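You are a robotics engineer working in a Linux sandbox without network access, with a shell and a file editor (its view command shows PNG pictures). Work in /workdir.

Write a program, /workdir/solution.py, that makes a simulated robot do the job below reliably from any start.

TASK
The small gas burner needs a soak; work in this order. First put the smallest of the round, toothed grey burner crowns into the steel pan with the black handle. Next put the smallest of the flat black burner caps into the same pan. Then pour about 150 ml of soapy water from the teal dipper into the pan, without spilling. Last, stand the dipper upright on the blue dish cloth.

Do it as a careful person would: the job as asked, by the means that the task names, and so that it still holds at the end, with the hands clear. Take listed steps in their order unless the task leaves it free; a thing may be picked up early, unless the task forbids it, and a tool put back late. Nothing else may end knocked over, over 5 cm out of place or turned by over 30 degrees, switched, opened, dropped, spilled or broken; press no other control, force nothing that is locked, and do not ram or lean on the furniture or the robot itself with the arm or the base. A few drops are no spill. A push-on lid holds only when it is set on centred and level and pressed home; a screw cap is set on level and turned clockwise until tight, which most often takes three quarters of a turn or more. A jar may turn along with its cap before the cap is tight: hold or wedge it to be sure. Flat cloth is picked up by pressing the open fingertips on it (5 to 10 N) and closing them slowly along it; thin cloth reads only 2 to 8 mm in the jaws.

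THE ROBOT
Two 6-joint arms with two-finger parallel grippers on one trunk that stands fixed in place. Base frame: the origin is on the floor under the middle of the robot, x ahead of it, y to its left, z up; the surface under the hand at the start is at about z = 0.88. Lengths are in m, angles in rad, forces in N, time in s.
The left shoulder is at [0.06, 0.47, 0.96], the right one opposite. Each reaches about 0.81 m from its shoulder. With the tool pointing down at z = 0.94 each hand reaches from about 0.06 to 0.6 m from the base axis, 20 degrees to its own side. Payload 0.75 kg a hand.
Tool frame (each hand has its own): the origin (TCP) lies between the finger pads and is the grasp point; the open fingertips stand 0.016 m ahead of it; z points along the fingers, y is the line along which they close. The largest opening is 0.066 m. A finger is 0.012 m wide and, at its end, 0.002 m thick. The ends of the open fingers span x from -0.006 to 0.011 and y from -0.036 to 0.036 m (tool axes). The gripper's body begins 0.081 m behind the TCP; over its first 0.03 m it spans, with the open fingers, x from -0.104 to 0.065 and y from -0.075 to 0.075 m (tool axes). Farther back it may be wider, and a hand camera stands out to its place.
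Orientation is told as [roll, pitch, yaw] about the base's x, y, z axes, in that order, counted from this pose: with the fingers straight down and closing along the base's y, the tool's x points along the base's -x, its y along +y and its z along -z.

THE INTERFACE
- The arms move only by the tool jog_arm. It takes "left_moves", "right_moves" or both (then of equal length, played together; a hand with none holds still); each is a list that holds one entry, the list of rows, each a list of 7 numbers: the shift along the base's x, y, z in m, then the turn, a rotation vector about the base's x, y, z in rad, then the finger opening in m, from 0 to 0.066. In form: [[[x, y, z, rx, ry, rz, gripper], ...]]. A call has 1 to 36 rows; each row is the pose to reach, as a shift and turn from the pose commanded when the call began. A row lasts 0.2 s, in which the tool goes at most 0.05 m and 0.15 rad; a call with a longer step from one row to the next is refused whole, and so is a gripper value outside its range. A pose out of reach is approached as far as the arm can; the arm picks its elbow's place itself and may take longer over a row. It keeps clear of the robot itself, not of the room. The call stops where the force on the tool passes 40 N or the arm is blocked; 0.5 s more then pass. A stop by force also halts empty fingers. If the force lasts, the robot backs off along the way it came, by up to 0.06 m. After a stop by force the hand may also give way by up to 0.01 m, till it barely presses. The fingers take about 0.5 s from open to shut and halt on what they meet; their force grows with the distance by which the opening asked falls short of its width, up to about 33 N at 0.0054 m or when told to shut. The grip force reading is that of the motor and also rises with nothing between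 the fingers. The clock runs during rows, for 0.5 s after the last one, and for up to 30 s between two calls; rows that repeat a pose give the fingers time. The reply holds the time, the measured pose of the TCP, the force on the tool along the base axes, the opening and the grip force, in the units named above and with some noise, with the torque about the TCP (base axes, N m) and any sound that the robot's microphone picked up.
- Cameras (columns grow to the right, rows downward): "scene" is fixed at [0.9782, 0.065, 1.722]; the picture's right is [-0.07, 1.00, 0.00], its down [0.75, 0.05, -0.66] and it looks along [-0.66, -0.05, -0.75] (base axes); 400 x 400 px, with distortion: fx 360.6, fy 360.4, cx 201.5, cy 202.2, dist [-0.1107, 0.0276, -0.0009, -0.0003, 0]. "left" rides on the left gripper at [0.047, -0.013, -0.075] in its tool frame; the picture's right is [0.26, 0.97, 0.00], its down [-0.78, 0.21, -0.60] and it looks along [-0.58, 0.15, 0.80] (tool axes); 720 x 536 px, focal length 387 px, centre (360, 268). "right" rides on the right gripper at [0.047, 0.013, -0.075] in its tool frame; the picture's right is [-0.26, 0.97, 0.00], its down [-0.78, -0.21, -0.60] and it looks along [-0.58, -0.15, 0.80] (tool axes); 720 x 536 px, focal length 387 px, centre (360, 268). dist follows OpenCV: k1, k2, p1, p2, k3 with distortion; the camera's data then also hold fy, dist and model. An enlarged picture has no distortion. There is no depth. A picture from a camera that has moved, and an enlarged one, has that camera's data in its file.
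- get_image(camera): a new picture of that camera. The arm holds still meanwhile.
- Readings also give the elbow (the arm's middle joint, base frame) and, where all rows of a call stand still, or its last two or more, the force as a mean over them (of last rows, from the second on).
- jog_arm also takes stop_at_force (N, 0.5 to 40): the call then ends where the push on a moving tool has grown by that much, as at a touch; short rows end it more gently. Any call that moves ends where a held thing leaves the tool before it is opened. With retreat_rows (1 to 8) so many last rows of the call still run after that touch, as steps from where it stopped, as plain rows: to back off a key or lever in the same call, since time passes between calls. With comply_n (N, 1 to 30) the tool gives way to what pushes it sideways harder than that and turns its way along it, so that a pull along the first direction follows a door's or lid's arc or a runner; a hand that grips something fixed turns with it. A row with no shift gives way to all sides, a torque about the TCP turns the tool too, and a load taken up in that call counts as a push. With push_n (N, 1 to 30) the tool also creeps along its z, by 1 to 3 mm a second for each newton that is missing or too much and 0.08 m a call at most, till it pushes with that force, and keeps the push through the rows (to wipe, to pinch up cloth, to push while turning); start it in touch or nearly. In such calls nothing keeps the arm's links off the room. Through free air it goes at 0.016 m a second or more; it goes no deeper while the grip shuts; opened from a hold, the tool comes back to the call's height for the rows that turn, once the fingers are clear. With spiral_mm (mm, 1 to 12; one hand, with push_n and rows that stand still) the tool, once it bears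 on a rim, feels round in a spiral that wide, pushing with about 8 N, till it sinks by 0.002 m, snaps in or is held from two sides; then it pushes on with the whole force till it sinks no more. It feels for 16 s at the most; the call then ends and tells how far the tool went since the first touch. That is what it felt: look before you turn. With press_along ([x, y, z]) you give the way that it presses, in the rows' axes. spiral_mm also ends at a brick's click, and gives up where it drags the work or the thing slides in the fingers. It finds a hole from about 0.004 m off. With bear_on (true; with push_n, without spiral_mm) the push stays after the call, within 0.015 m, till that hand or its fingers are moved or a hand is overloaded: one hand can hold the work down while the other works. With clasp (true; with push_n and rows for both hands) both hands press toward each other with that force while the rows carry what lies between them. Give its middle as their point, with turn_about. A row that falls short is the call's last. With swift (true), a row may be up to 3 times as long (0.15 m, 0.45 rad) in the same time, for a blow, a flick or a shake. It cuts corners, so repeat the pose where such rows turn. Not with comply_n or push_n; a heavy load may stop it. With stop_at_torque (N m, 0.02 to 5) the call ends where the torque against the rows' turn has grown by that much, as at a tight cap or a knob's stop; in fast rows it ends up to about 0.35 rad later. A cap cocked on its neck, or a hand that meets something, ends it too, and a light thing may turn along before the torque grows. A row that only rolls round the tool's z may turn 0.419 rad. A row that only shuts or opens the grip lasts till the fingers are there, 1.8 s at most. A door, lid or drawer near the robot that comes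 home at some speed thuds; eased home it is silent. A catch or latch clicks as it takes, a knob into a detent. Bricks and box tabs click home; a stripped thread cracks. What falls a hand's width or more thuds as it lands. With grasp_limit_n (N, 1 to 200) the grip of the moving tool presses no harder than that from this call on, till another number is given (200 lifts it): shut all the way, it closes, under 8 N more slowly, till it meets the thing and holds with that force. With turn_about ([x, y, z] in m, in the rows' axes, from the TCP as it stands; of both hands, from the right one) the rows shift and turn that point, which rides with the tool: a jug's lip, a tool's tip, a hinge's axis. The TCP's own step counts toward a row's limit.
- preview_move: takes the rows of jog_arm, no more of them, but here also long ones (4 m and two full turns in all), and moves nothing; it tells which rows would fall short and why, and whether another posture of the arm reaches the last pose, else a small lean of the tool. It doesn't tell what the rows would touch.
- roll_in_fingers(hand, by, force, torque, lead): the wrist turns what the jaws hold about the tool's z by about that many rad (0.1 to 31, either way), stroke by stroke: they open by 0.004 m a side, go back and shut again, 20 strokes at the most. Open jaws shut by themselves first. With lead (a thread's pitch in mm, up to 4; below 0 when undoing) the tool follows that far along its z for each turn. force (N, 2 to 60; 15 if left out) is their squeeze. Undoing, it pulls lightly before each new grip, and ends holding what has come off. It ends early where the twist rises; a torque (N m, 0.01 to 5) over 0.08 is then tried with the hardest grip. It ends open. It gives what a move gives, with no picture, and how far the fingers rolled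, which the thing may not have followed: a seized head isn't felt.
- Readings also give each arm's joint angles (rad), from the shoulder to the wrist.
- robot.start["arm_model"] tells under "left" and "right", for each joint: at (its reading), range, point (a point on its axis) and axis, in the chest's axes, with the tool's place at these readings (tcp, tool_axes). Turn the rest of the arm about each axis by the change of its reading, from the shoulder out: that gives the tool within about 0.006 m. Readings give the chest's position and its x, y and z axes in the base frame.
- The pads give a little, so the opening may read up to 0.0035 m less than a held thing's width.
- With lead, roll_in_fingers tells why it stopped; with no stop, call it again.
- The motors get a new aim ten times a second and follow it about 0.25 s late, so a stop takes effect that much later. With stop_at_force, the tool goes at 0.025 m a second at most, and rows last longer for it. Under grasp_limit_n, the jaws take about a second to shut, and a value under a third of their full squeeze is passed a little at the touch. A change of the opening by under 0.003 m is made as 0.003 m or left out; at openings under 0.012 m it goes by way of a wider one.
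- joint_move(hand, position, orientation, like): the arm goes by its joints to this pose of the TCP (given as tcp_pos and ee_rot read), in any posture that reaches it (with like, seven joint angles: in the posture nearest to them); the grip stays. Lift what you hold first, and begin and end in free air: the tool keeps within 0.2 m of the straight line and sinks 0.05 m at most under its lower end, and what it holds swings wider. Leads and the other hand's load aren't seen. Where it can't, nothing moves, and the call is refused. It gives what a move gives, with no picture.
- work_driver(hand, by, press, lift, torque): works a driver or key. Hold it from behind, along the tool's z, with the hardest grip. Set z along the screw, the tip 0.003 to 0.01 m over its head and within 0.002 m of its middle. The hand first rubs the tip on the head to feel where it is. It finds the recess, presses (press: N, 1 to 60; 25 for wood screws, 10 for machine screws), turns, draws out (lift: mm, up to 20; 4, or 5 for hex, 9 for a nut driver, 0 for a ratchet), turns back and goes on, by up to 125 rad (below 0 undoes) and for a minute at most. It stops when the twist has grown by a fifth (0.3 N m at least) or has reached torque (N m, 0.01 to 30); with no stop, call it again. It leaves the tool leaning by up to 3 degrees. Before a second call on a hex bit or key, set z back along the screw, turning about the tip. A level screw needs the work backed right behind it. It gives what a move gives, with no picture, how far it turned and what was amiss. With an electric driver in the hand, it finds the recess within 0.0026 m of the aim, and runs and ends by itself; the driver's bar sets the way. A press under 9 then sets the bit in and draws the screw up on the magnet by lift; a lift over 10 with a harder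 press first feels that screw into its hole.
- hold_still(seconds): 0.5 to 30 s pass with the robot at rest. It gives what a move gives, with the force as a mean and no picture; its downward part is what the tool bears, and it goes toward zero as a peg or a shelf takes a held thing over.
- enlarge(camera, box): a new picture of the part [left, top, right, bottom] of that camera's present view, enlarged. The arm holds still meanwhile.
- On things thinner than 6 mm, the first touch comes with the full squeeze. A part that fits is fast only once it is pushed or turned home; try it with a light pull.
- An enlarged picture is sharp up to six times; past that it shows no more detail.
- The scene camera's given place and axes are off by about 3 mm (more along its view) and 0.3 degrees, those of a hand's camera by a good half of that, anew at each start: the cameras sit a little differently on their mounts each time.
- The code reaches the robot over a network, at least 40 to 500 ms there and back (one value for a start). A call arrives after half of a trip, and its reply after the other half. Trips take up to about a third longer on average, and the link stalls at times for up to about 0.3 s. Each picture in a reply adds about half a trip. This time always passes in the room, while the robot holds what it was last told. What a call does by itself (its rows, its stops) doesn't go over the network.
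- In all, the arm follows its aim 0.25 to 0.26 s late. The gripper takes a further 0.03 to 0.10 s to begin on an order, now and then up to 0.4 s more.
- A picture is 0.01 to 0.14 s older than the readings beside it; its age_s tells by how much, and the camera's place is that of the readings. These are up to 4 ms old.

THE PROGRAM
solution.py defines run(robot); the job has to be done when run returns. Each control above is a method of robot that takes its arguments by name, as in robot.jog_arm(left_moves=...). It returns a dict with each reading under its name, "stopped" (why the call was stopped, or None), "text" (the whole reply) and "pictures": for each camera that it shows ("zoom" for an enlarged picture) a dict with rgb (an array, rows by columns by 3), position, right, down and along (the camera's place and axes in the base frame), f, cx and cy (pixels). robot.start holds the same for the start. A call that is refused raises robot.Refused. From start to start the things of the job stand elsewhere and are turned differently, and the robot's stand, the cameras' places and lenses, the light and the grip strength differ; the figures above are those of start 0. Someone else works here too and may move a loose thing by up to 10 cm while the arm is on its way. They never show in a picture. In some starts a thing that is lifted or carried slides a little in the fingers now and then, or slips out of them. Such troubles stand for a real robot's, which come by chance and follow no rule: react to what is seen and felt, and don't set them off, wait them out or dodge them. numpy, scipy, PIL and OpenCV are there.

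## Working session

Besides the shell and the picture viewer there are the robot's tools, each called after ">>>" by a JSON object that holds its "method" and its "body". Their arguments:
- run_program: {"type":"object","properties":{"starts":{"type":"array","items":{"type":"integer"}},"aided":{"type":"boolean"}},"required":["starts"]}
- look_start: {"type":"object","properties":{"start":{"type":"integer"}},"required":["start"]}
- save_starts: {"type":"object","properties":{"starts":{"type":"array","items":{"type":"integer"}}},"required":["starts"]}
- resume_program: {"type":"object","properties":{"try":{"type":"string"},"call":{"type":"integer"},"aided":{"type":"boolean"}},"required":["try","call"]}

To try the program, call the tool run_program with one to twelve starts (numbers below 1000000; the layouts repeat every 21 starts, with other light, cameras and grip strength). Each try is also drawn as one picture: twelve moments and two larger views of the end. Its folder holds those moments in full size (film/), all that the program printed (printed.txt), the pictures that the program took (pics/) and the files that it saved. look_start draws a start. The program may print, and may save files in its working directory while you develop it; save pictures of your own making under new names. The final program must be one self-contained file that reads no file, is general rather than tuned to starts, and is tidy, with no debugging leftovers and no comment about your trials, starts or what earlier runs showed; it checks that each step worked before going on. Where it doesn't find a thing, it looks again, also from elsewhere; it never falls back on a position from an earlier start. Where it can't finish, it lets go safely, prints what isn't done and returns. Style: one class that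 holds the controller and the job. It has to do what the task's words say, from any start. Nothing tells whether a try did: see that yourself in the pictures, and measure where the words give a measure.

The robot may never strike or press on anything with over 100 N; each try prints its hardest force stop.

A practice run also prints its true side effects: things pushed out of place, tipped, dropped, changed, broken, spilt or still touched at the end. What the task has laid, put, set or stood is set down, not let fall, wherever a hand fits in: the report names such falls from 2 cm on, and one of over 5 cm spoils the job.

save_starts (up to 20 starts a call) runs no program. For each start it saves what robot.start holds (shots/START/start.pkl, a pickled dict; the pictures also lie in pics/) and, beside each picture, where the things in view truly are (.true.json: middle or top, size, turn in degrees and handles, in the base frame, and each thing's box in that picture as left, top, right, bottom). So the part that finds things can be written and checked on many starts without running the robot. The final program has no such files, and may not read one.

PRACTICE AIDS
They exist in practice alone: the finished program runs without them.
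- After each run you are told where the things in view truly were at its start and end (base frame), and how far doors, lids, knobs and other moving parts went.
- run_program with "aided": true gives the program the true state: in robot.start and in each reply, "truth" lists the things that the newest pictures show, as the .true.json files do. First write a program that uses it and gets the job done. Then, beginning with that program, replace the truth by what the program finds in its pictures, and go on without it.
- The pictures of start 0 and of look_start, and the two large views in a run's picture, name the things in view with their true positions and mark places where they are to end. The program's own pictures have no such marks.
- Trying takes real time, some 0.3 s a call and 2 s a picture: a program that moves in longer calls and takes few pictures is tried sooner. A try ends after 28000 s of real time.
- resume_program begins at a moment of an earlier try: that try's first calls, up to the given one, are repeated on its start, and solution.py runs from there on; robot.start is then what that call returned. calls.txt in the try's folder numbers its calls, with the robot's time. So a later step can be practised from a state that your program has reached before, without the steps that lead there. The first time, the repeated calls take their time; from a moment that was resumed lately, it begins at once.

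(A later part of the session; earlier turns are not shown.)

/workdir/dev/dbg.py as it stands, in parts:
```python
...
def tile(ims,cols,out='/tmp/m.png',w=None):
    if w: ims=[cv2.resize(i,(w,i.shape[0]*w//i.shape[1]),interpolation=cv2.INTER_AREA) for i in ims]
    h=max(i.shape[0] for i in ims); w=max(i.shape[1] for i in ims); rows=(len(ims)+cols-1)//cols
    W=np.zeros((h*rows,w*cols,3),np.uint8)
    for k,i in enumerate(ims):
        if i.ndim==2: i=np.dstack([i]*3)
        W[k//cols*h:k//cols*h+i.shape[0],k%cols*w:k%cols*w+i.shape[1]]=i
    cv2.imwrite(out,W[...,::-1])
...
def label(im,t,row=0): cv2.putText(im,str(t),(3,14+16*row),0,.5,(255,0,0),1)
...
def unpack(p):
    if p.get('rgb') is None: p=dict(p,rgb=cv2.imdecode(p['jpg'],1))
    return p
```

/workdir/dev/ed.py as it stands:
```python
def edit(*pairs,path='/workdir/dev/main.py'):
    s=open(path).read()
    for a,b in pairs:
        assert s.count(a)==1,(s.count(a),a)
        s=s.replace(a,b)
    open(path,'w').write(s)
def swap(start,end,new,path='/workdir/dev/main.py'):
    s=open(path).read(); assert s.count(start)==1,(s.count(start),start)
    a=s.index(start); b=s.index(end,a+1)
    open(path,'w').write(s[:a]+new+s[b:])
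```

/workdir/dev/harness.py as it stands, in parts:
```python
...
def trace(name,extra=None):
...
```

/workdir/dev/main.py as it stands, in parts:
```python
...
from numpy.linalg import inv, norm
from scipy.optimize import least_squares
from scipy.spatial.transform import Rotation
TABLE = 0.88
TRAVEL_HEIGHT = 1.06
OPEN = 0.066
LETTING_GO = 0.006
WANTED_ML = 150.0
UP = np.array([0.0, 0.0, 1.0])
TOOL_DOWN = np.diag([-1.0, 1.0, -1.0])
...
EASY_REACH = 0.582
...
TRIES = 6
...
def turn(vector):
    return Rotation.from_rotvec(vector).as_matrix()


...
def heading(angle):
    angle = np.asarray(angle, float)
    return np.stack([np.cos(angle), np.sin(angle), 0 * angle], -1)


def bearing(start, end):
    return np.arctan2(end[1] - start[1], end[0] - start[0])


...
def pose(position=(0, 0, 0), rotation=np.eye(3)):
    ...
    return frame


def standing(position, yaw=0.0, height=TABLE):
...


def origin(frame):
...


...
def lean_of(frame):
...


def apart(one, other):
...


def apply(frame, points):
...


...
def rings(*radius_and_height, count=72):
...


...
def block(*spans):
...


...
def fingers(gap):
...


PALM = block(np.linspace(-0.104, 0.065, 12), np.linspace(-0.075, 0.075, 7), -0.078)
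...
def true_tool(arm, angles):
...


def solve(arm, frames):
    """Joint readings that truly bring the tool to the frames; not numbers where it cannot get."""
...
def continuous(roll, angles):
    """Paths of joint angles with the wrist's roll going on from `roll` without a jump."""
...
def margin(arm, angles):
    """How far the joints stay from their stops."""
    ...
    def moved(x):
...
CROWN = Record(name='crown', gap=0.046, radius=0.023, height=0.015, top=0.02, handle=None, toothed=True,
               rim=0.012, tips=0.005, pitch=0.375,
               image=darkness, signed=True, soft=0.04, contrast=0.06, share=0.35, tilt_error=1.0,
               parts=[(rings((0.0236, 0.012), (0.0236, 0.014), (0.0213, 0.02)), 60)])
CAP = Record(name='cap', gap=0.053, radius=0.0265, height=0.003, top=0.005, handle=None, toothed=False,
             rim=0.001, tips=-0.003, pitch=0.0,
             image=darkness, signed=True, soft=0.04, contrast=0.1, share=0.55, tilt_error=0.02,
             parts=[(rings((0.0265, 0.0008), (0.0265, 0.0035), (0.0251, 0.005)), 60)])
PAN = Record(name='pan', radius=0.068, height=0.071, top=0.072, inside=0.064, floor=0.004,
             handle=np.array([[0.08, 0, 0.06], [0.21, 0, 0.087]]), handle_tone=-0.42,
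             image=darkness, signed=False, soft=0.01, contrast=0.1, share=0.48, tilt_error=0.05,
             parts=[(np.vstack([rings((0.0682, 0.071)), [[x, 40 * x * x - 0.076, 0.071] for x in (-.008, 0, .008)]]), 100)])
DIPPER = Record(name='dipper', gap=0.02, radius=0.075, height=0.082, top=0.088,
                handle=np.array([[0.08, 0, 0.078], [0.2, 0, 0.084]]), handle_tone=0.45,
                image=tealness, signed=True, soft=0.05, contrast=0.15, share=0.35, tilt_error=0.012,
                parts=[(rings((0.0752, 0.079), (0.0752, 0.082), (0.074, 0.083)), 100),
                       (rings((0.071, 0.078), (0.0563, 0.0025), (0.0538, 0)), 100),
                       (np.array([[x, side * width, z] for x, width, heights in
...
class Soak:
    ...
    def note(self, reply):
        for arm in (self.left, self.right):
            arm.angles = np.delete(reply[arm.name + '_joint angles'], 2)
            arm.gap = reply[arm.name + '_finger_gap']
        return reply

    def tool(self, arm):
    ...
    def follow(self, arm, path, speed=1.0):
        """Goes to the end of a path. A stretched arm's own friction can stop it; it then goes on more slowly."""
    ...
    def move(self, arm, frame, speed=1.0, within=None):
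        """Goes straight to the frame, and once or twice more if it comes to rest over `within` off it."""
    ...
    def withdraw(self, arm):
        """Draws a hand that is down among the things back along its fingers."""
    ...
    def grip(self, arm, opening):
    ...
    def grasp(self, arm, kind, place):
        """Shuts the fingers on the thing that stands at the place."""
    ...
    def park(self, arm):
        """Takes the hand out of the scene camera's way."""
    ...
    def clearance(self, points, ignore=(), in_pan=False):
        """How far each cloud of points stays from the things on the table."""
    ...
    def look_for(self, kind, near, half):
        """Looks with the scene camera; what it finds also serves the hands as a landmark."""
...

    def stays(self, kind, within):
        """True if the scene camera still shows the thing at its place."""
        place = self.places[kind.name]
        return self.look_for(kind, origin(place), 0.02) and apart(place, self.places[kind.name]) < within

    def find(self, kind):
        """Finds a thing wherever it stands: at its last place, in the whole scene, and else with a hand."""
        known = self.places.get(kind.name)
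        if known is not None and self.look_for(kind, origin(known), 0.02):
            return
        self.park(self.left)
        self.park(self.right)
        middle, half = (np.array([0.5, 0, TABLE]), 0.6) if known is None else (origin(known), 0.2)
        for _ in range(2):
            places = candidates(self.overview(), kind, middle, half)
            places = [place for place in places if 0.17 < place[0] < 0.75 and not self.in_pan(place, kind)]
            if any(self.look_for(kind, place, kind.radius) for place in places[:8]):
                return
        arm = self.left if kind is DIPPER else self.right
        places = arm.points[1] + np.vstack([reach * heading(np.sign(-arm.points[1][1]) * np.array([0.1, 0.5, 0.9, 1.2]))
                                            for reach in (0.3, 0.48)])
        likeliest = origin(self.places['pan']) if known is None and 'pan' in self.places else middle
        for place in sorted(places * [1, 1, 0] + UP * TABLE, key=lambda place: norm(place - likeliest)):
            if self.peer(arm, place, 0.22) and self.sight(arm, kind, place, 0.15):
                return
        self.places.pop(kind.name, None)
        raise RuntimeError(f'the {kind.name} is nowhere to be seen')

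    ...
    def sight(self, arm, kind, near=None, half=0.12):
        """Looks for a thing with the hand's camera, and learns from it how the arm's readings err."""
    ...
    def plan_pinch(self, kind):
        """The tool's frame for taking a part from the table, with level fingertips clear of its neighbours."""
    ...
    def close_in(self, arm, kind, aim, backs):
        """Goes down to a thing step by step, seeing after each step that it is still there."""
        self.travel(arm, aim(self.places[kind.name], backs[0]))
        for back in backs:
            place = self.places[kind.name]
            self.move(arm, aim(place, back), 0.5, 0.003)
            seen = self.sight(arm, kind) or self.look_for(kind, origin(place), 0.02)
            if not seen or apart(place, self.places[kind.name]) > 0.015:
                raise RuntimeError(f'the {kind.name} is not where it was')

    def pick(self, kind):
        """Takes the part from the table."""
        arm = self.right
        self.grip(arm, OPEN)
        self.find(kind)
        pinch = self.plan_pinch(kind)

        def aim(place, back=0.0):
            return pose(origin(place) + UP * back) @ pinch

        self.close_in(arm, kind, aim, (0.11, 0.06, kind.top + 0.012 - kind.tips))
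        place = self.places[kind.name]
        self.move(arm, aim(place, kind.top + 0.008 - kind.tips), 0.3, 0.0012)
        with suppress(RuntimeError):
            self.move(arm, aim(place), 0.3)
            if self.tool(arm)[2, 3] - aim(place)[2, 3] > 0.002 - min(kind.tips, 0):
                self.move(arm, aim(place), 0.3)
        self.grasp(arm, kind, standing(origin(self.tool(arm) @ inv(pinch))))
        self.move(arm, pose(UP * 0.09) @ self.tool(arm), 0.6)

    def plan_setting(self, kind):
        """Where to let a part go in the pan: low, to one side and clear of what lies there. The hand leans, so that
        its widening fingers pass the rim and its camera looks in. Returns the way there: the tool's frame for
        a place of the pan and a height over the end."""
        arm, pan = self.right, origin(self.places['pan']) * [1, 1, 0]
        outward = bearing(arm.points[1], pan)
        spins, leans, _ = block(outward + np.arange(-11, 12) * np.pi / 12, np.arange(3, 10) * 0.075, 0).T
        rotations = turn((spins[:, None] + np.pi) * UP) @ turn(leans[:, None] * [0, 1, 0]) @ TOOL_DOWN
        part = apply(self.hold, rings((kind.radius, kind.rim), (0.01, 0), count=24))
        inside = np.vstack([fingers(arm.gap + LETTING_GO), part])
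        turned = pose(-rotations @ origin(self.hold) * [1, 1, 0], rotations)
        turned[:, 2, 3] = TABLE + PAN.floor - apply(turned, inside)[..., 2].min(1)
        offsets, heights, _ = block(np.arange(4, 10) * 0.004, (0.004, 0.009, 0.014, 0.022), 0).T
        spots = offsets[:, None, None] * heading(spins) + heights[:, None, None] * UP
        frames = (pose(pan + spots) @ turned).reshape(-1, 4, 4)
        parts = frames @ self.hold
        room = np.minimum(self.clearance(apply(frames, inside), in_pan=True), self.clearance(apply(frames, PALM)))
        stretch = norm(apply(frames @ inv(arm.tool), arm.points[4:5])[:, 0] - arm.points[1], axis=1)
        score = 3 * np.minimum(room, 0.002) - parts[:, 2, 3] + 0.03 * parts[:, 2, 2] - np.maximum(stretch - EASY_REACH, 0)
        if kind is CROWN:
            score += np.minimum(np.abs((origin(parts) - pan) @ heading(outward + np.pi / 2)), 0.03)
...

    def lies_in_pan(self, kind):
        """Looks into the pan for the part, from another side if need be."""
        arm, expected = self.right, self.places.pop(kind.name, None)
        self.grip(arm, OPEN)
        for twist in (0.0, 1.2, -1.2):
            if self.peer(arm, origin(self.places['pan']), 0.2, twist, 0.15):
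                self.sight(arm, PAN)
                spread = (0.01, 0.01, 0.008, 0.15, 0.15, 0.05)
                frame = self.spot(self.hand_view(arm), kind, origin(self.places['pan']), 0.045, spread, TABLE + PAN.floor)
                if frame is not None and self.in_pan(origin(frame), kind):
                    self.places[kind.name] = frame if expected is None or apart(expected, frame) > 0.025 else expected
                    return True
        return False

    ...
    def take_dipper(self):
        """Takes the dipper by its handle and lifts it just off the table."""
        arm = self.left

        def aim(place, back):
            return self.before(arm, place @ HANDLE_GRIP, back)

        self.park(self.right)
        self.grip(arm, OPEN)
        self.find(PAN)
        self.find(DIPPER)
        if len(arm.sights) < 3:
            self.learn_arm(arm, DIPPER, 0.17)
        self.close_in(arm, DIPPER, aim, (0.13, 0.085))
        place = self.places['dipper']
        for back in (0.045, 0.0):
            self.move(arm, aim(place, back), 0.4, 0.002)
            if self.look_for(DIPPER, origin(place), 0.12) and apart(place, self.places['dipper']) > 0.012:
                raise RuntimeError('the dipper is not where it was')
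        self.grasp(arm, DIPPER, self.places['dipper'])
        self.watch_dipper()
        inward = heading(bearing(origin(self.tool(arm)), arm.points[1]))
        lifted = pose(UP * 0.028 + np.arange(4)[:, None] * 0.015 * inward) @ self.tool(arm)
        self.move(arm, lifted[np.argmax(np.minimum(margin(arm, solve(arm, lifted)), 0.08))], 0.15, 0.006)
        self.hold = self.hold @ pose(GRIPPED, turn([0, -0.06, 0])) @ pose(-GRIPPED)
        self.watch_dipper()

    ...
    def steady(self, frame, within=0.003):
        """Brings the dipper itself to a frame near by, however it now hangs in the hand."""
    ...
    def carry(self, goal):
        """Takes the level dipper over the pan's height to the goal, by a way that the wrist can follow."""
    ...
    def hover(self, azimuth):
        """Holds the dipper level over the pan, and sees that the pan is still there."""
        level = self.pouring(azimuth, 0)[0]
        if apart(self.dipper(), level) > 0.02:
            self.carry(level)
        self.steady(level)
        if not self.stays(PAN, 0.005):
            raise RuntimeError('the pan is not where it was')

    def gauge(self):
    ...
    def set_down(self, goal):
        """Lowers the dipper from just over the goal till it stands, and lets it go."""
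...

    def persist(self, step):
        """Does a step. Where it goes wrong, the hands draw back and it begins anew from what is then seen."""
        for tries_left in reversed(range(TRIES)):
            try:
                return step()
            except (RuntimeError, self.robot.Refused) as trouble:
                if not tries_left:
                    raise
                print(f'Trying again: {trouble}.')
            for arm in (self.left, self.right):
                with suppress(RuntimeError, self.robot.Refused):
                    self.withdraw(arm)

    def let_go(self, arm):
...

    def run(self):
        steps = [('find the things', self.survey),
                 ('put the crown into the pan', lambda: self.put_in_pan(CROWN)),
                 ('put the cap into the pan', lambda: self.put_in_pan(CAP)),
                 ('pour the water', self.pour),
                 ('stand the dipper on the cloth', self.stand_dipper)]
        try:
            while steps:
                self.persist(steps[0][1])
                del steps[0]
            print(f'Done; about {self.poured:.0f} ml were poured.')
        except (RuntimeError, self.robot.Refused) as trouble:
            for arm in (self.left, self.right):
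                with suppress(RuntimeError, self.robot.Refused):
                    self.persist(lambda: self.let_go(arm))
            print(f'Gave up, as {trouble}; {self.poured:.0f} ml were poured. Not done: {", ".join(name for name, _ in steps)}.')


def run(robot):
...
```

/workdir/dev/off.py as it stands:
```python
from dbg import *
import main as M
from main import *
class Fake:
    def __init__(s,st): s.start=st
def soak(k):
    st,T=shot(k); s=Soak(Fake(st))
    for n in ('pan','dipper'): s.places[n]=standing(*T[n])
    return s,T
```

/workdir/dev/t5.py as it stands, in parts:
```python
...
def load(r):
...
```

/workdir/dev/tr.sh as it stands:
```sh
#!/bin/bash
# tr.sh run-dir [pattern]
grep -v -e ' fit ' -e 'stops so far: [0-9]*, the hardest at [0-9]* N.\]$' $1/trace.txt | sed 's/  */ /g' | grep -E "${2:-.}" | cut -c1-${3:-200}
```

```bash
cd /workdir; for k in 52 55; do dev/tr.sh runs/021_start$k '' 190 | grep -A40 'plan_pinch(cap' | grep -v -E 'sight|look' | tail -22; done; cd dev; cat > creep.py <<'E'
from off import *
import re,sys
for r in sys.argv[1:]:
    L=pickle.load(open(f'/workdir/runs/{r}/log.pkl','rb'))
    for part in ('crown','cap'):
        rows=[]
        for l in open(f'/workdir/runs/{r}/trace.txt'):
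            if l.startswith('PIC '+part):
                _,_,n,t,g=l.split(); im=unpack(L[int(n)][2]['pictures']['right'])['rgb'].mean(2)
                sub=im[40:330,290:430]; m=(sub<0.45*np.percentile(im[40:330],85))
                m=cv2.morphologyEx(m.astype(np.uint8),cv2.MORPH_CLOSE,np.ones((15,15))); c,lab,st,_=cv2.connectedComponentsWithStats(m); k=1+np.argmax(st[1:,4]); y=np.nonzero(lab==k)[0]
                rows.append(f'{y.mean():.1f}/{len(y)/140:.1f}')
        print(r,part,' '.join(rows))
E
python3 creep.py 021_start40 021_start55 021_start50 021_start52
```

```text
 [75-74 t139 c0.0] plan_pinch(cap) -> <[0.0017 0.001 0.013 ] y-150 l0.0> 
 [75-75 t144 c0.0] travel(right, <[ 0.3361 -0.2778 1.003 ] y-150 l0.0>) -> None miss [-5.1 1.9 -1.5] [-0.2 0.2 0.1] F [0.5, -0.6, 4.1] m 0.74
 [76-77 t147 c0.0] move(right, <[ 0.3361 -0.2778 1.003 ] y-150 l0.0>, 0.5, 0.003) -> None miss [ 0.9 -0. 0.7] [ 0. 0.1 -0.1] F [-0.5, -0.3, -7.8] m 0.74
 [79-79 t150 c0.0] move(right, <[ 0.3358 -0.2763 0.9523] y-150 l0.0>, 0.5, 0.003) -> None miss [-0.3 -1.9 0.4] [0.1 0.2 0.1] F [1.9, 0.2, 6.3] m 0.91
 [81-81 t152 c0.0] move(right, <[ 0.3354 -0.2772 0.9123] y-150 l0.0>, 0.5, 0.003) -> None miss [ 0.1 1.4 -0.4] [ 0.2 -0.3 0.2] F [2.0, 0.9, 6.9] m 0.99
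 [83-84 t156 c0.0] move(right, <[ 0.3357 -0.2772 0.9085] y-150 l0.0>, 0.3, 0.0012) -> None miss [-0.4 0.5 -0.3] [-0.1 0.2 -0.3] F [-9.9, -6.6, -0.8] m 0.99
 [85-85 t158 c0.0] move(right, <[ 0.3357 -0.2772 0.8925] y-150 l0.0>, 0.3) -> None miss [-0.4 0.4 2.7] [-0. 0.3 0.1] F [0.3, 1.7, 14.6] m 0.97
 [86-86 t159 c0.0] grip(right, 0) -> None gap 0.0525 F [5.7, 0.4, 16.7] z 0.8953
 >> 87 stopped in row 11 (right hand): the held thing left the tool; the commanded pose is now the measured one ['stopped in row 11 (right hand): the held thing left the tool; the commanded 
 [87-87 t162] move(right, <[ 0.3371 -0.2795 0.9853] y-150 l0.2>, 0.6) !! the cap slipped out of the hand
[73-87 t162] pick(cap) !! the cap slipped out of the hand
[51-51 t89 c0.0] move(right, <[ 0.4231 -0.3191 1.0107] y165 l0.4>, 0.6) -> None miss [ 2.4 3.9 -0.3] [-0.1 -0.2 0.2] F [16.3, 8.2, 0.7] m 0.62
PIC cap 52 89.3 0.0525
[53-53 t92 c0.0] move(right, <[ 0.4631 -0.2791 0.9807] y165 l0.4>, 0.6) -> None miss [-2.5 -2.6 -0.1] [-0.2 0.2 -0.2] F [-13.6, -7.8, -2.4] m 0.64
PIC cap 54 92.1 0.0525
[55-55 t95 c0.0] move(right, <[ 0.4231 -0.3191 1.0107] y165 l0.4>, 0.6) -> None miss [4.2 0.4 1.9] [ 0.3 -0. -0. ] F [15.3, 6.9, 0.5] m 0.62
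PIC cap 56 94.9 0.0525
[57-57 t98 c0.0] move(right, <[ 0.4631 -0.2791 0.9807] y165 l0.4>, 0.6) -> None miss [-4.9 -1.2 -2.2] [ 0.1 0.4 -0.3] F [-14.5, -6.8, -3.3] m 0.65
PIC cap 58 97.7 0.0525
[59-59 t101 c0.0] move(right, <[ 0.4231 -0.3191 1.0107] y165 l0.4>, 0.6) -> None miss [4.5 2.1 2.3] [-0.1 -0.6 0.2] F [14.8, 6.9, 0.5] m 0.62
PIC cap 60 100.6 0.0525
[61-61 t103 c0.0] move(right, <[ 0.4631 -0.2791 0.9807] y165 l0.4>, 0.6) -> None miss [-2.4 -2.1 -1.6] [-0.1 0.2 -0. ] F [-13.5, -7.6, -2.7] m 0.64
PIC cap 62 103.4 0.0525
[63-63 t106 c0.0] move(right, <[ 0.4231 -0.3191 1.0107] y165 l0.4>, 0.6) -> None miss [2.3 0.5 1.3] [0.2 0. 0. ] F [16.2, 8.1, 1.2] m 0.62
PIC cap 64 106.2 0.0525
[65-65 t109 c0.0] move(right, <[ 0.4631 -0.2791 0.9807] y165 l0.4>, 0.6) -> None miss [-2.4 0.4 -0.4] [-0.1 -0. -0. ] F [-13.3, -7.9, -3.6] m 0.64
PIC cap 66 109.0 0.0525
[67-67 t112 c0.0] move(right, <[ 0.4231 -0.3191 1.0107] y165 l0.4>, 0.6) -> None miss [0.7 0.1 1.9] [-0.1 -0.4 0. ] F [16.0, 8.0, 1.7] m 0.62
PIC cap 68 112.0 0.0525
[69-69 t115 c0.0] move(right, <[ 0.4631 -0.2791 0.9807] y165 l0.4>, 0.6) -> None miss [-1. 0.1 -1.5] [ 0.2 0.5 -0.1] F [-12.8, -5.6, -2.6] m 0.64
PIC cap 70 114.8 0.0525
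 >> 71 stopped in row 5 (right hand): the held thing left the tool; the commanded pose is now the measured one ['stopped in row 5 (right hand): the held thing left the tool; the commanded po
[71-71 t117] move(right, <[ 0.4231 -0.3191 1.0107] y165 l0.4>, 0.6) !! the cap slipped out of the hand
021_start40 crown 168.7/167.5 167.5/166.8 168.3/168.3 167.4/167.2 168.6/167.8 167.4/166.9 167.9/166.3 167.4/167.0 168.7/167.5 167.4/167.1 168.4/168.0 167.5/167.0 168.0/166.2 167.4/167.1
021_start40 cap 148.0/188.4 148.0/188.5 148.1/188.4 148.1/188.4 148.1/188.3 148.1/188.4 148.1/188.3 148.1/188.4 148.1/188.4 148.1/188.3 148.1/188.3 148.1/188.4 148.2/188.3 148.2/188.4
021_start55 crown 
021_start55 cap 153.8/179.9 153.7/179.9 153.8/179.9 153.7/179.9 153.8/179.9 153.7/180.0 153.8/179.9 153.7/180.0 153.8/179.9 153.7/179.9 153.8/179.9 153.7/179.9 153.8/179.9
021_start50 crown 178.4/172.8 176.6/171.7 177.2/170.7 176.8/172.1 176.7/168.7 177.5/171.7 177.9/170.5 177.1/172.3 177.3/169.6 177.8/171.9 177.8/172.9 176.9/171.6 177.1/171.6 177.5/171.6
021_start50 cap 144.6/183.3 144.5/183.4 144.6/183.4 144.5/183.4 144.6/183.4 144.5/183.4 144.5/183.4 144.5/183.5 144.5/183.4 144.4/183.5 144.5/183.4 144.4/183.5 144.5/183.5 144.4/183.5
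021_start52 crown 173.5/161.7 189.5/193.3 173.5/161.4 189.4/193.6 173.4/162.2 189.6/193.2 173.5/162.0 189.7/193.2 173.7/161.1 189.7/193.2 173.6/162.0 189.5/193.2 173.8/160.9 197.9/178.2
021_start52 cap 
```

```bash
cd /workdir/dev; grep 'PIC crown' ../runs/021_start52/trace.txt | tail -4; python3 - <<'E'
from off import *
L=pickle.load(open('../runs/021_start52/log.pkl','rb'))
ns=[int(l.split()[2]) for l in open('../runs/021_start52/trace.txt') if l.startswith('PIC crown')]
ims=[]
for n in ns[-4:]:
    im=unpack(L[n][2]['pictures']['right'])['rgb'][40:340,190:530].copy(); label(im,n); ims.append(im)
tile(ims,4,w=400)
for n in range(ns[-6],ns[-1]+6):
    o=L[n][2]; T={t['name']:t for t in o.get('truth',[])}; c=T.get('small burner crown',{})
    if 'right_tcp_pos' in o: print(n,o['time_s'],o['right_finger_gap'],o['right_grip_force'],((np.array(c['centre'])-o['right_tcp_pos'])*1000).round(1),c['tilt'],c['yaw'])
E
```

```text
PIC crown 59 100.2 0.0464
PIC crown 61 102.9 0.0464
PIC crown 63 105.6 0.0464
PIC crown 65 108.5 0.0464
56 97.3 0.0464 21.7 [  5.4  -1.1 -13.1] 0 -122.0
58 100.2 0.0464 20.8 [  5.6  -1.  -13.4] 1 -122.0
60 102.9 0.0464 21.4 [  5.6  -0.8 -13.5] 0 -122.0
62 105.6 0.0464 20.9 [  5.6  -0.7 -13.7] 1 -122.0
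64 108.5 0.0464 20.6 [  1.7  -1.1 -14.6] 1 -122.0
66 111.2 0.0464 21.6 [  1.8  -1.4 -15.1] 1 -122.0
67 114.4 0.0464 20.7 [  2.1  -0.9 -15.1] 1 -122.0
68 117.9 0.0464 20.7 [  2.5  -0.6 -14.3] 1 -122.0
69 120.2 0.0661 0.1 [  1.9  -0.5 -15.2] 0 -122.0
70 123.8 0.0661 0.0 [  37.6   -0.9 -108.8] 0 -122.0
```

View /tmp/m.png

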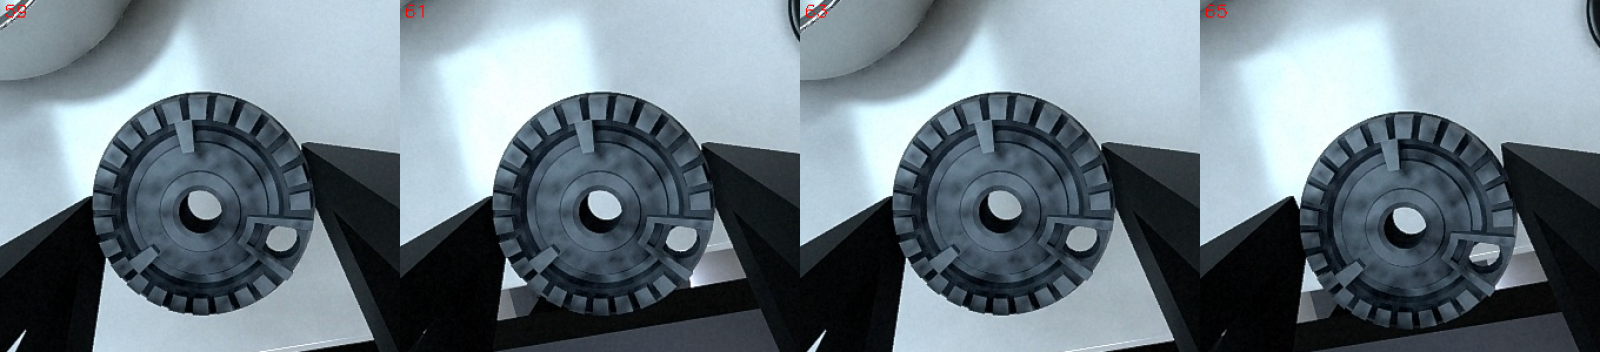

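```bash
cd /workdir/dev; cp main.py main_v2.py; cat > fix10.py <<'E'
from ed import *
swap("    def pick(self, kind):","    def lies_in_pan(self, kind):",'''    def pick(self, kind):
        """Takes the part and lifts it just off the table."""
        arm = self.right
        self.grip(arm, OPEN)
        self.find(PAN)
        self.find(kind)
        pinch = self.plan_pinch(kind)

        def aim(place, back=0.0):
            return pose(origin(place) + UP * back) @ pinch

        self.close_in(arm, kind, aim, (0.11, 0.06, kind.top + 0.012 - kind.tips))
        place = self.places[kind.name]
        self.move(arm, aim(place, kind.top + 0.008 - kind.tips), 0.3, 0.0012)
        with suppress(RuntimeError):
            self.move(arm, aim(place), 0.3)
            if self.tool(arm)[2, 3] - aim(place)[2, 3] > 0.002 - min(kind.tips, 0):
                self.move(arm, aim(place), 0.3)
        self.grasp(arm, kind, standing(origin(self.tool(arm) @ inv(pinch))))
        self.move(arm, pose(UP * SKIM_HEIGHT) @ self.tool(arm), 0.6)

    def load(self):
        """Points of the right hand's fingers and of the part in them, in the tool's frame."""
        kind = self.right.holding
        part = rings((kind.radius, kind.rim), (0.01, 0), count=24)
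        return np.vstack([fingers(self.right.gap + LETTING_GO), apply(self.hold, part)])

    def room_for_load(self, frames):
        """How far the right hand and its part stay from the things, whether they are outside the pan or in it."""
        points = apply(frames, self.load())
        return np.minimum(np.maximum(self.clearance(points), self.clearance(points, in_pan=True)),
                          self.clearance(apply(frames, PALM)))

    def low_way(self, goal):
        """Joint angles that turn the hand and take it to the goal, with its part no higher than the things
        in the way demand, for a part that slips should not fall far. Also returns how many of them stay low."""
        arm, end = self.right, solve(self.right, goal)[0]
        if np.isnan(end).any():
            raise RuntimeError('the right arm does not reach there')
        stops = [arm.angles, np.r_[arm.angles[:5], end[5]], end]
        frames = true_tool(arm, np.vstack([np.linspace(a, b, 25) for a, b in zip(stops, stops[1:])]))
        frames[:, 2, 3] += TABLE - apply(frames, self.load())[..., 2].min(1)
        heights = np.arange(SKIM_HEIGHT, 0.14, 0.005)[:, None]
        tight = self.room_for_load(pose(heights * UP)[:, None] @ frames) < 0.02
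        heights = maximum_filter1d(np.maximum(tight * (heights + 0.005), SKIM_HEIGHT).max(0), 5)
        path = np.vstack([solve(arm, pose(heights[:, None] * UP) @ frames), end])
        reached = margin(arm, path) > -0.02
        return continuous(arm.angles[5], path[reached]), np.argmax(np.r_[heights, 1][reached] > SKIM_HEIGHT + 0.012)

    def plan_setting(self, kind):
        """The tool's frame for letting a part go in the pan: low, to one side and clear of what lies there.
        The hand leans, so that its fingers, which widen upward, pass the rim."""
        arm, pan = self.right, origin(self.places['pan']) * [1, 1, 0]
        outward = bearing(arm.points[1], pan)
        spins, leans, _ = block(outward + np.arange(-11, 12) * np.pi / 12, np.arange(1, 10) * 0.075, 0).T
        rotations = turn((spins[:, None] + np.pi) * UP) @ turn(leans[:, None] * [0, 1, 0]) @ TOOL_DOWN
        turned = pose(-rotations @ origin(self.hold) * [1, 1, 0], rotations)
        turned[:, 2, 3] = TABLE + PAN.floor - apply(turned, self.load())[..., 2].min(1)
        offsets, heights, _ = block(np.arange(3, 10) * 0.004, (0.004, 0.009, 0.014, 0.022), 0).T
        spots = offsets[:, None, None] * heading(spins) + heights[:, None, None] * UP
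        frames = (pose(pan + spots) @ turned).reshape(-1, 4, 4)
        parts = frames @ self.hold
        stretch = norm(apply(frames @ inv(arm.tool), arm.points[4:5])[:, 0] - arm.points[1], axis=1)
        score = 3 * np.minimum(self.room_for_load(frames), 0.002) - np.maximum(stretch - EASY_REACH, 0)
        score += 0.03 * parts[:, 2, 2] - parts[:, 2, 3]
        if kind is CROWN:
            score += np.minimum(np.abs((origin(parts) - pan) @ heading(outward + np.pi / 2)), 0.03)
        for batch in np.array_split(frames[np.argsort(-score)], 40):
            reach = np.minimum(margin(arm, solve(arm, batch)), margin(arm, solve(arm, self.over_pan(batch))))
            if reach.max() > 0.08:
                return batch[np.argmax(reach > 0.08)]
        raise RuntimeError('the hand cannot get into the pan')

    def over_pan(self, setting):
        return pose(UP * 0.1 + 0.03 * heading(bearing(origin(self.places['pan']), self.right.points[1]))) @ setting

    def set_in_pan(self, kind):
        """Carries the part up to the pan, over its rim and down into it, and lets it go there."""
        arm, setting = self.right, self.plan_setting(kind)
        to_middle = (origin(self.places['pan']) - origin(setting @ self.hold)) * [1, 1, 0]
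        path, low = self.low_way(pose(0.7 * to_middle + UP * 0.03) @ setting)
        self.follow(arm, path[:max(low, 1)], 1.4)
        self.check_place(PAN, 0.006)
        self.follow(arm, path[low:])
        self.move(arm, pose(UP * 0.02) @ setting, 0.5, 0.002)
        self.move(arm, setting, 0.3, 0.003)
        if self.tool(arm)[2, 3] - setting[2, 3] > 0.018:
            raise RuntimeError(f'the {kind.name} does not get down into the pan')
        self.places[kind.name] = standing(origin(self.tool(arm) @ self.hold), height=TABLE + PAN.floor)
        self.grip(arm, arm.gap + LETTING_GO)
        self.move(arm, self.over_pan(setting), 0.4)

    def put_back(self):
        """Sets the part in the right hand down where it was taken from."""
        arm, place = self.right, self.right.taken @ inv(self.hold)
        self.follow(arm, self.low_way(pose(UP * SKIM_HEIGHT) @ place)[0])
        self.move(arm, pose(UP * 0.002) @ place, 0.3)
        self.places[arm.holding.name] = arm.taken
        self.grip(arm, OPEN)

''')
swap("    def stays(self, kind, within):","    def find(self, kind):",'''    def check_place(self, kind, within):
        """Breaks off if the scene camera shows that the thing has been moved."""
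        place = self.places[kind.name]
        if self.look_for(kind, origin(place), 0.12) and apart(place, self.places[kind.name]) > within:
            raise RuntimeError(f'the {kind.name} is not where it was')
        self.places[kind.name] = place

''')
swap("    def persist(self, step):","    def run(self):",'''    def draw_back(self):
        """Frees the right hand and takes both hands out of the way."""
        if self.right.holding:
            self.put_back()
        for arm in (self.right, self.left):
            self.withdraw(arm)
            self.park(arm)

    def persist(self, step):
        """Does a step. Where it goes wrong, the hands draw back and it begins anew from what is then seen."""
        for tries_left in reversed(range(TRIES)):
            try:
                return step()
            except (RuntimeError, self.robot.Refused) as trouble:
                if not tries_left:
                    raise
                print(f'Trying again: {trouble}.')
            with suppress(RuntimeError, self.robot.Refused):
                self.draw_back()

    def let_go(self):
        """Puts what the hands hold back where it was taken from, and takes them clear."""
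        if self.left.holding:
            self.carry(pose(UP * 0.04) @ self.left.taken)
            self.set_down(self.left.taken)
        self.draw_back()

''')
edit(("""            for arm in (self.left, self.right):
                with suppress(RuntimeError, self.robot.Refused):
                    self.persist(lambda: self.let_go(arm))
""","""            with suppress(RuntimeError, self.robot.Refused):
                self.persist(self.let_go)
"""),
("""            if self.look_for(DIPPER, origin(place), 0.12) and apart(place, self.places['dipper']) > 0.012:
                raise RuntimeError('the dipper is not where it was')
""","""            self.check_place(DIPPER, 0.012)
"""),
("""        self.steady(level)
        if not self.stays(PAN, 0.005):
            raise RuntimeError('the pan is not where it was')
""","""        self.steady(level)
        self.check_place(PAN, 0.006)
"""),
("""        if not self.stays(PAN, 0.005):
            raise RuntimeError('the pan is not where it was')
""","""        self.check_place(PAN, 0.006)
"""),
("from scipy.optimize","from scipy.ndimage import maximum_filter1d\nfrom scipy.optimize"),
("TRAVEL_HEIGHT = 1.06\n","TRAVEL_HEIGHT = 1.06\nSKIM_HEIGHT = 0.025\n"),
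("""            seen = self.sight(arm, kind) or self.look_for(kind, origin(place), 0.02)
""","""            seen = self.sight(arm, kind) or self.look_for(kind, origin(place), 0.02)
"""),
)
E
python3 fix10.py; cat > t15.py <<'E'
from off import *
import time,sys
for k in map(int,sys.argv[1:]):
    s,T=soak(k); a=s.right; out=[]; t0=time.time()
    for n in('crown','cap'):
        if n in T: s.places[n]=standing(T[n][0])
    for kind in (CROWN,CAP):
        P=s.places[kind.name]; pin=s.plan_pinch(kind); tool=pose(origin(P))@pin; s.hold=inv(tool)@P; del s.places[kind.name]; a.gap=kind.gap; a.holding=kind
        a.angles=solve(a,pose(UP*.025)@tool)[0]
        G=s.plan_setting(kind); obj=G@s.hold; r=s.room_for_load(G)
        sep=apart(obj,s.places['crown']) if kind is CAP else 0
        mid=(origin(s.places['pan'])-origin(obj))*[1,1,0]
        path,low=s.low_way(pose(.7*mid+UP*.03)@G)
        fr=true_tool(a,path); o=origin(fr@s.hold)
        dense=true_tool(a,np.vstack([np.linspace(x,y,5) for x,y in zip(path,path[1:])]))
        s_=s.room_for_load(dense)
        out.append(f"p{np.degrees(np.arcsin(tool[2,0])):.0f} at {((origin(obj)-origin(s.places['pan']))*1000).round()} L{np.degrees(lean_of(G)):.0f} room {1000*r:.0f} sep {1000*sep:.0f} n{len(path)} low{low} hop {norm(np.diff(o[low:],axis=0),axis=1).sum():.2f} top {o[:,2].max()-.88:.3f} end {o[-1,2]-.884:.3f} wayroom {1000*s_.min():.0f} q3 {path[:,2].min():.2f} roll {path[0,5]:.1f}>{path[-1,5]:.1f}")
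        s.places[kind.name]=standing(origin(obj),0,.884)
    print(k,' | '.join(out))
E
python3 t15.py $(seq 0 20)
```

```text
0 p21 at [-12.  29.   9.] L26 room 1 sep 0 n51 low38 hop 0.20 top 0.097 end 0.035 wayroom 13 q3 0.70 roll 0.0>1.9 | p0 at [ 6. 15. 31.] L13 room 2 sep 24 n51 low31 hop 0.16 top 0.099 end 0.057 wayroom 22 q3 0.74 roll 0.8>2.9
1 p21 at [ 28. -15.   8.] L21 room 2 sep 0 n51 low32 hop 0.24 top 0.098 end 0.034 wayroom 15 q3 0.75 roll 0.5>-1.7 | p-7 at [-18.  16.  16.] L13 room 2 sep 56 n51 low7 hop 0.26 top 0.103 end 0.042 wayroom 13 q3 0.55 roll -1.0>1.5
2 p21 at [ 23. -22.   8.] L21 room 2 sep 0 n51 low31 hop 0.22 top 0.097 end 0.034 wayroom 15 q3 0.56 roll -0.7>-1.5 | p0 at [-18.  16.  13.] L13 room 0 sep 56 n51 low30 hop 0.21 top 0.099 end 0.039 wayroom 13 q3 0.53 roll 0.3>1.5
3 p21 at [ 23. -22.   8.] L21 room 2 sep 0 n51 low5 hop 0.30 top 0.097 end 0.034 wayroom 15 q3 0.54 roll -0.4>-1.5 | p0 at [-7. 23. 13.] L13 room 0 sep 54 n51 low33 hop 0.19 top 0.099 end 0.039 wayroom 13 q3 0.83 roll 0.3>2.0
4 p21 at [-18.  26.   8.] L21 room 2 sep 0 n51 low32 hop 0.18 top 0.097 end 0.034 wayroom 15 q3 0.58 roll 0.9>1.7 | p0 at [28. -5. 20.] L17 room 3 sep 55 n51 low35 hop 0.23 top 0.102 end 0.046 wayroom 15 q3 0.71 roll -0.0>-2.0
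5 p21 at [-17.  27.   8.] L21 room 2 sep 0 n51 low29 hop 0.21 top 0.098 end 0.034 wayroom 15 q3 0.73 roll -0.7>1.7 | p0 at [ 21. -11.  13.] L13 room 0 sep 54 n51 low34 hop 0.23 top 0.100 end 0.039 wayroom 13 q3 0.62 roll -0.1>-1.7
6 p21 at [26. 11. 14.] L30 room 1 sep 0 n51 low29 hop 0.17 top 0.097 end 0.040 wayroom 13 q3 0.79 roll -1.6>-2.4 | p0 at [ 9.  7. 29.] L26 room -0 sep 17 n51 low36 hop 0.23 top 0.105 end 0.055 wayroom 14 q3 0.68 roll -0.0>-2.8
7 p21 at [32. -5.  9.] L26 room 1 sep 0 n51 low32 hop 0.19 top 0.097 end 0.035 wayroom 13 q3 0.63 roll -0.6>-1.9 | p0 at [-3. 36. 17.] L21 room 0 sep 54 n51 low34 hop 0.19 top 0.103 end 0.043 wayroom 12 q3 0.72 roll 0.0>2.2
8 p21 at [ 23. -22.   8.] L21 room 2 sep 0 n51 low30 hop 0.18 top 0.099 end 0.034 wayroom 15 q3 0.48 roll 1.2>-1.5 | p0 at [-18.  16.  13.] L13 room 0 sep 56 n51 low35 hop 0.20 top 0.099 end 0.039 wayroom 13 q3 0.46 roll 0.1>1.5
9 p21 at [ 28. -15.   8.] L21 room 2 sep 0 n51 low28 hop 0.19 top 0.096 end 0.034 wayroom 15 q3 0.82 roll -1.3>-1.7 | p-7 at [-18.  16.  16.] L13 room 2 sep 56 n51 low26 hop 0.19 top 0.102 end 0.042 wayroom 13 q3 0.56 roll -0.8>1.5
10 p21 at [-17.  27.   8.] L21 room 2 sep 0 n51 low26 hop 0.18 top 0.100 end 0.034 wayroom 15 q3 0.78 roll -1.9>1.7 | p0 at [31. -7. 17.] L21 room 2 sep 59 n51 low33 hop 0.23 top 0.103 end 0.043 wayroom 11 q3 0.91 roll 0.1>-1.9
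11 p21 at [ 23. -22.   8.] L21 room 2 sep 0 n51 low35 hop 0.22 top 0.097 end 0.034 wayroom 15 q3 0.47 roll -0.0>-1.5 | p0 at [-18.  16.  13.] L13 room 0 sep 56 n51 low38 hop 0.20 top 0.100 end 0.039 wayroom 13 q3 0.43 roll 0.0>1.5
12 p21 at [ 28. -15.   8.] L21 room 2 sep 0 n51 low34 hop 0.24 top 0.097 end 0.034 wayroom 15 q3 1.03 roll 0.0>-1.6 | p0 at [-24.  -1.  13.] L13 room 0 sep 54 n51 low35 hop 0.22 top 0.100 end 0.039 wayroom 13 q3 0.51 roll 0.1>0.7
13 p21 at [ 28. -15.   8.] L21 room 2 sep 0 n51 low32 hop 0.23 top 0.098 end 0.034 wayroom 15 q3 0.74 roll 0.3>-1.7 | p0 at [-18.  16.  13.] L13 room 0 sep 56 n51 low35 hop 0.18 top 0.099 end 0.039 wayroom 13 q3 0.49 roll -0.1>1.5
14 p21 at [ 23. -22.   8.] L21 room 2 sep 0 n51 low29 hop 0.23 top 0.097 end 0.034 wayroom 15 q3 0.52 roll -0.4>-1.5 | p0 at [-7. 23. 13.] L13 room 0 sep 54 n51 low32 hop 0.20 top 0.099 end 0.039 wayroom 13 q3 0.82 roll 0.3>2.0
15 p21 at [ 3. 28. 14.] L30 room 1 sep 0 n51 low31 hop 0.22 top 0.098 end 0.040 wayroom 13 q3 0.69 roll -0.9>2.4 | p0 at [ 6. 15. 29.] L26 room -0 sep 13 n51 low35 hop 0.17 top 0.105 end 0.055 wayroom 15 q3 0.71 roll -0.1>2.8
16 p21 at [-12.  30.   9.] L26 room 1 sep 0 n51 low34 hop 0.18 top 0.098 end 0.035 wayroom 13 q3 0.64 roll -2.0>1.9 | p0 at [19. 14. 33.] L17 room 2 sep 35 n51 low33 hop 0.22 top 0.101 end 0.059 wayroom 22 q3 0.72 roll 0.1>-2.8
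17 p21 at [ 23. -22.   8.] L21 room 2 sep 0 n51 low30 hop 0.19 top 0.099 end 0.034 wayroom 8 q3 0.51 roll 1.6>-1.5 | p0 at [-18.  16.  13.] L13 room 0 sep 56 n51 low33 hop 0.24 top 0.099 end 0.039 wayroom 13 q3 0.49 roll -0.0>1.5
18 p21 at [32. -5.  9.] L26 room 1 sep 0 n51 low34 hop 0.23 top 0.097 end 0.035 wayroom 13 q3 0.54 roll 0.3>-1.9 | p0 at [-3. 36. 17.] L21 room 0 sep 54 n51 low32 hop 0.19 top 0.103 end 0.043 wayroom 12 q3 0.71 roll 0.1>2.2
19 p21 at [32. -5.  9.] L26 room 1 sep 0 n51 low29 hop 0.22 top 0.099 end 0.035 wayroom 13 q3 0.57 roll 1.0>-1.9 | p0 at [-3. 36. 17.] L21 room 0 sep 54 n51 low29 hop 0.19 top 0.102 end 0.043 wayroom 12 q3 0.64 roll 1.9>2.2
20 p21 at [-18.  27.   8.] L21 room 2 sep 0 n51 low36 hop 0.18 top 0.097 end 0.034 wayroom 15 q3 1.06 roll 0.1>1.6 | p-7 at [ 18. -16.  16.] L13 room 2 sep 56 n51 low26 hop 0.21 top 0.101 end 0.042 wayroom 13 q3 0.96 roll -0.8>-1.5
```

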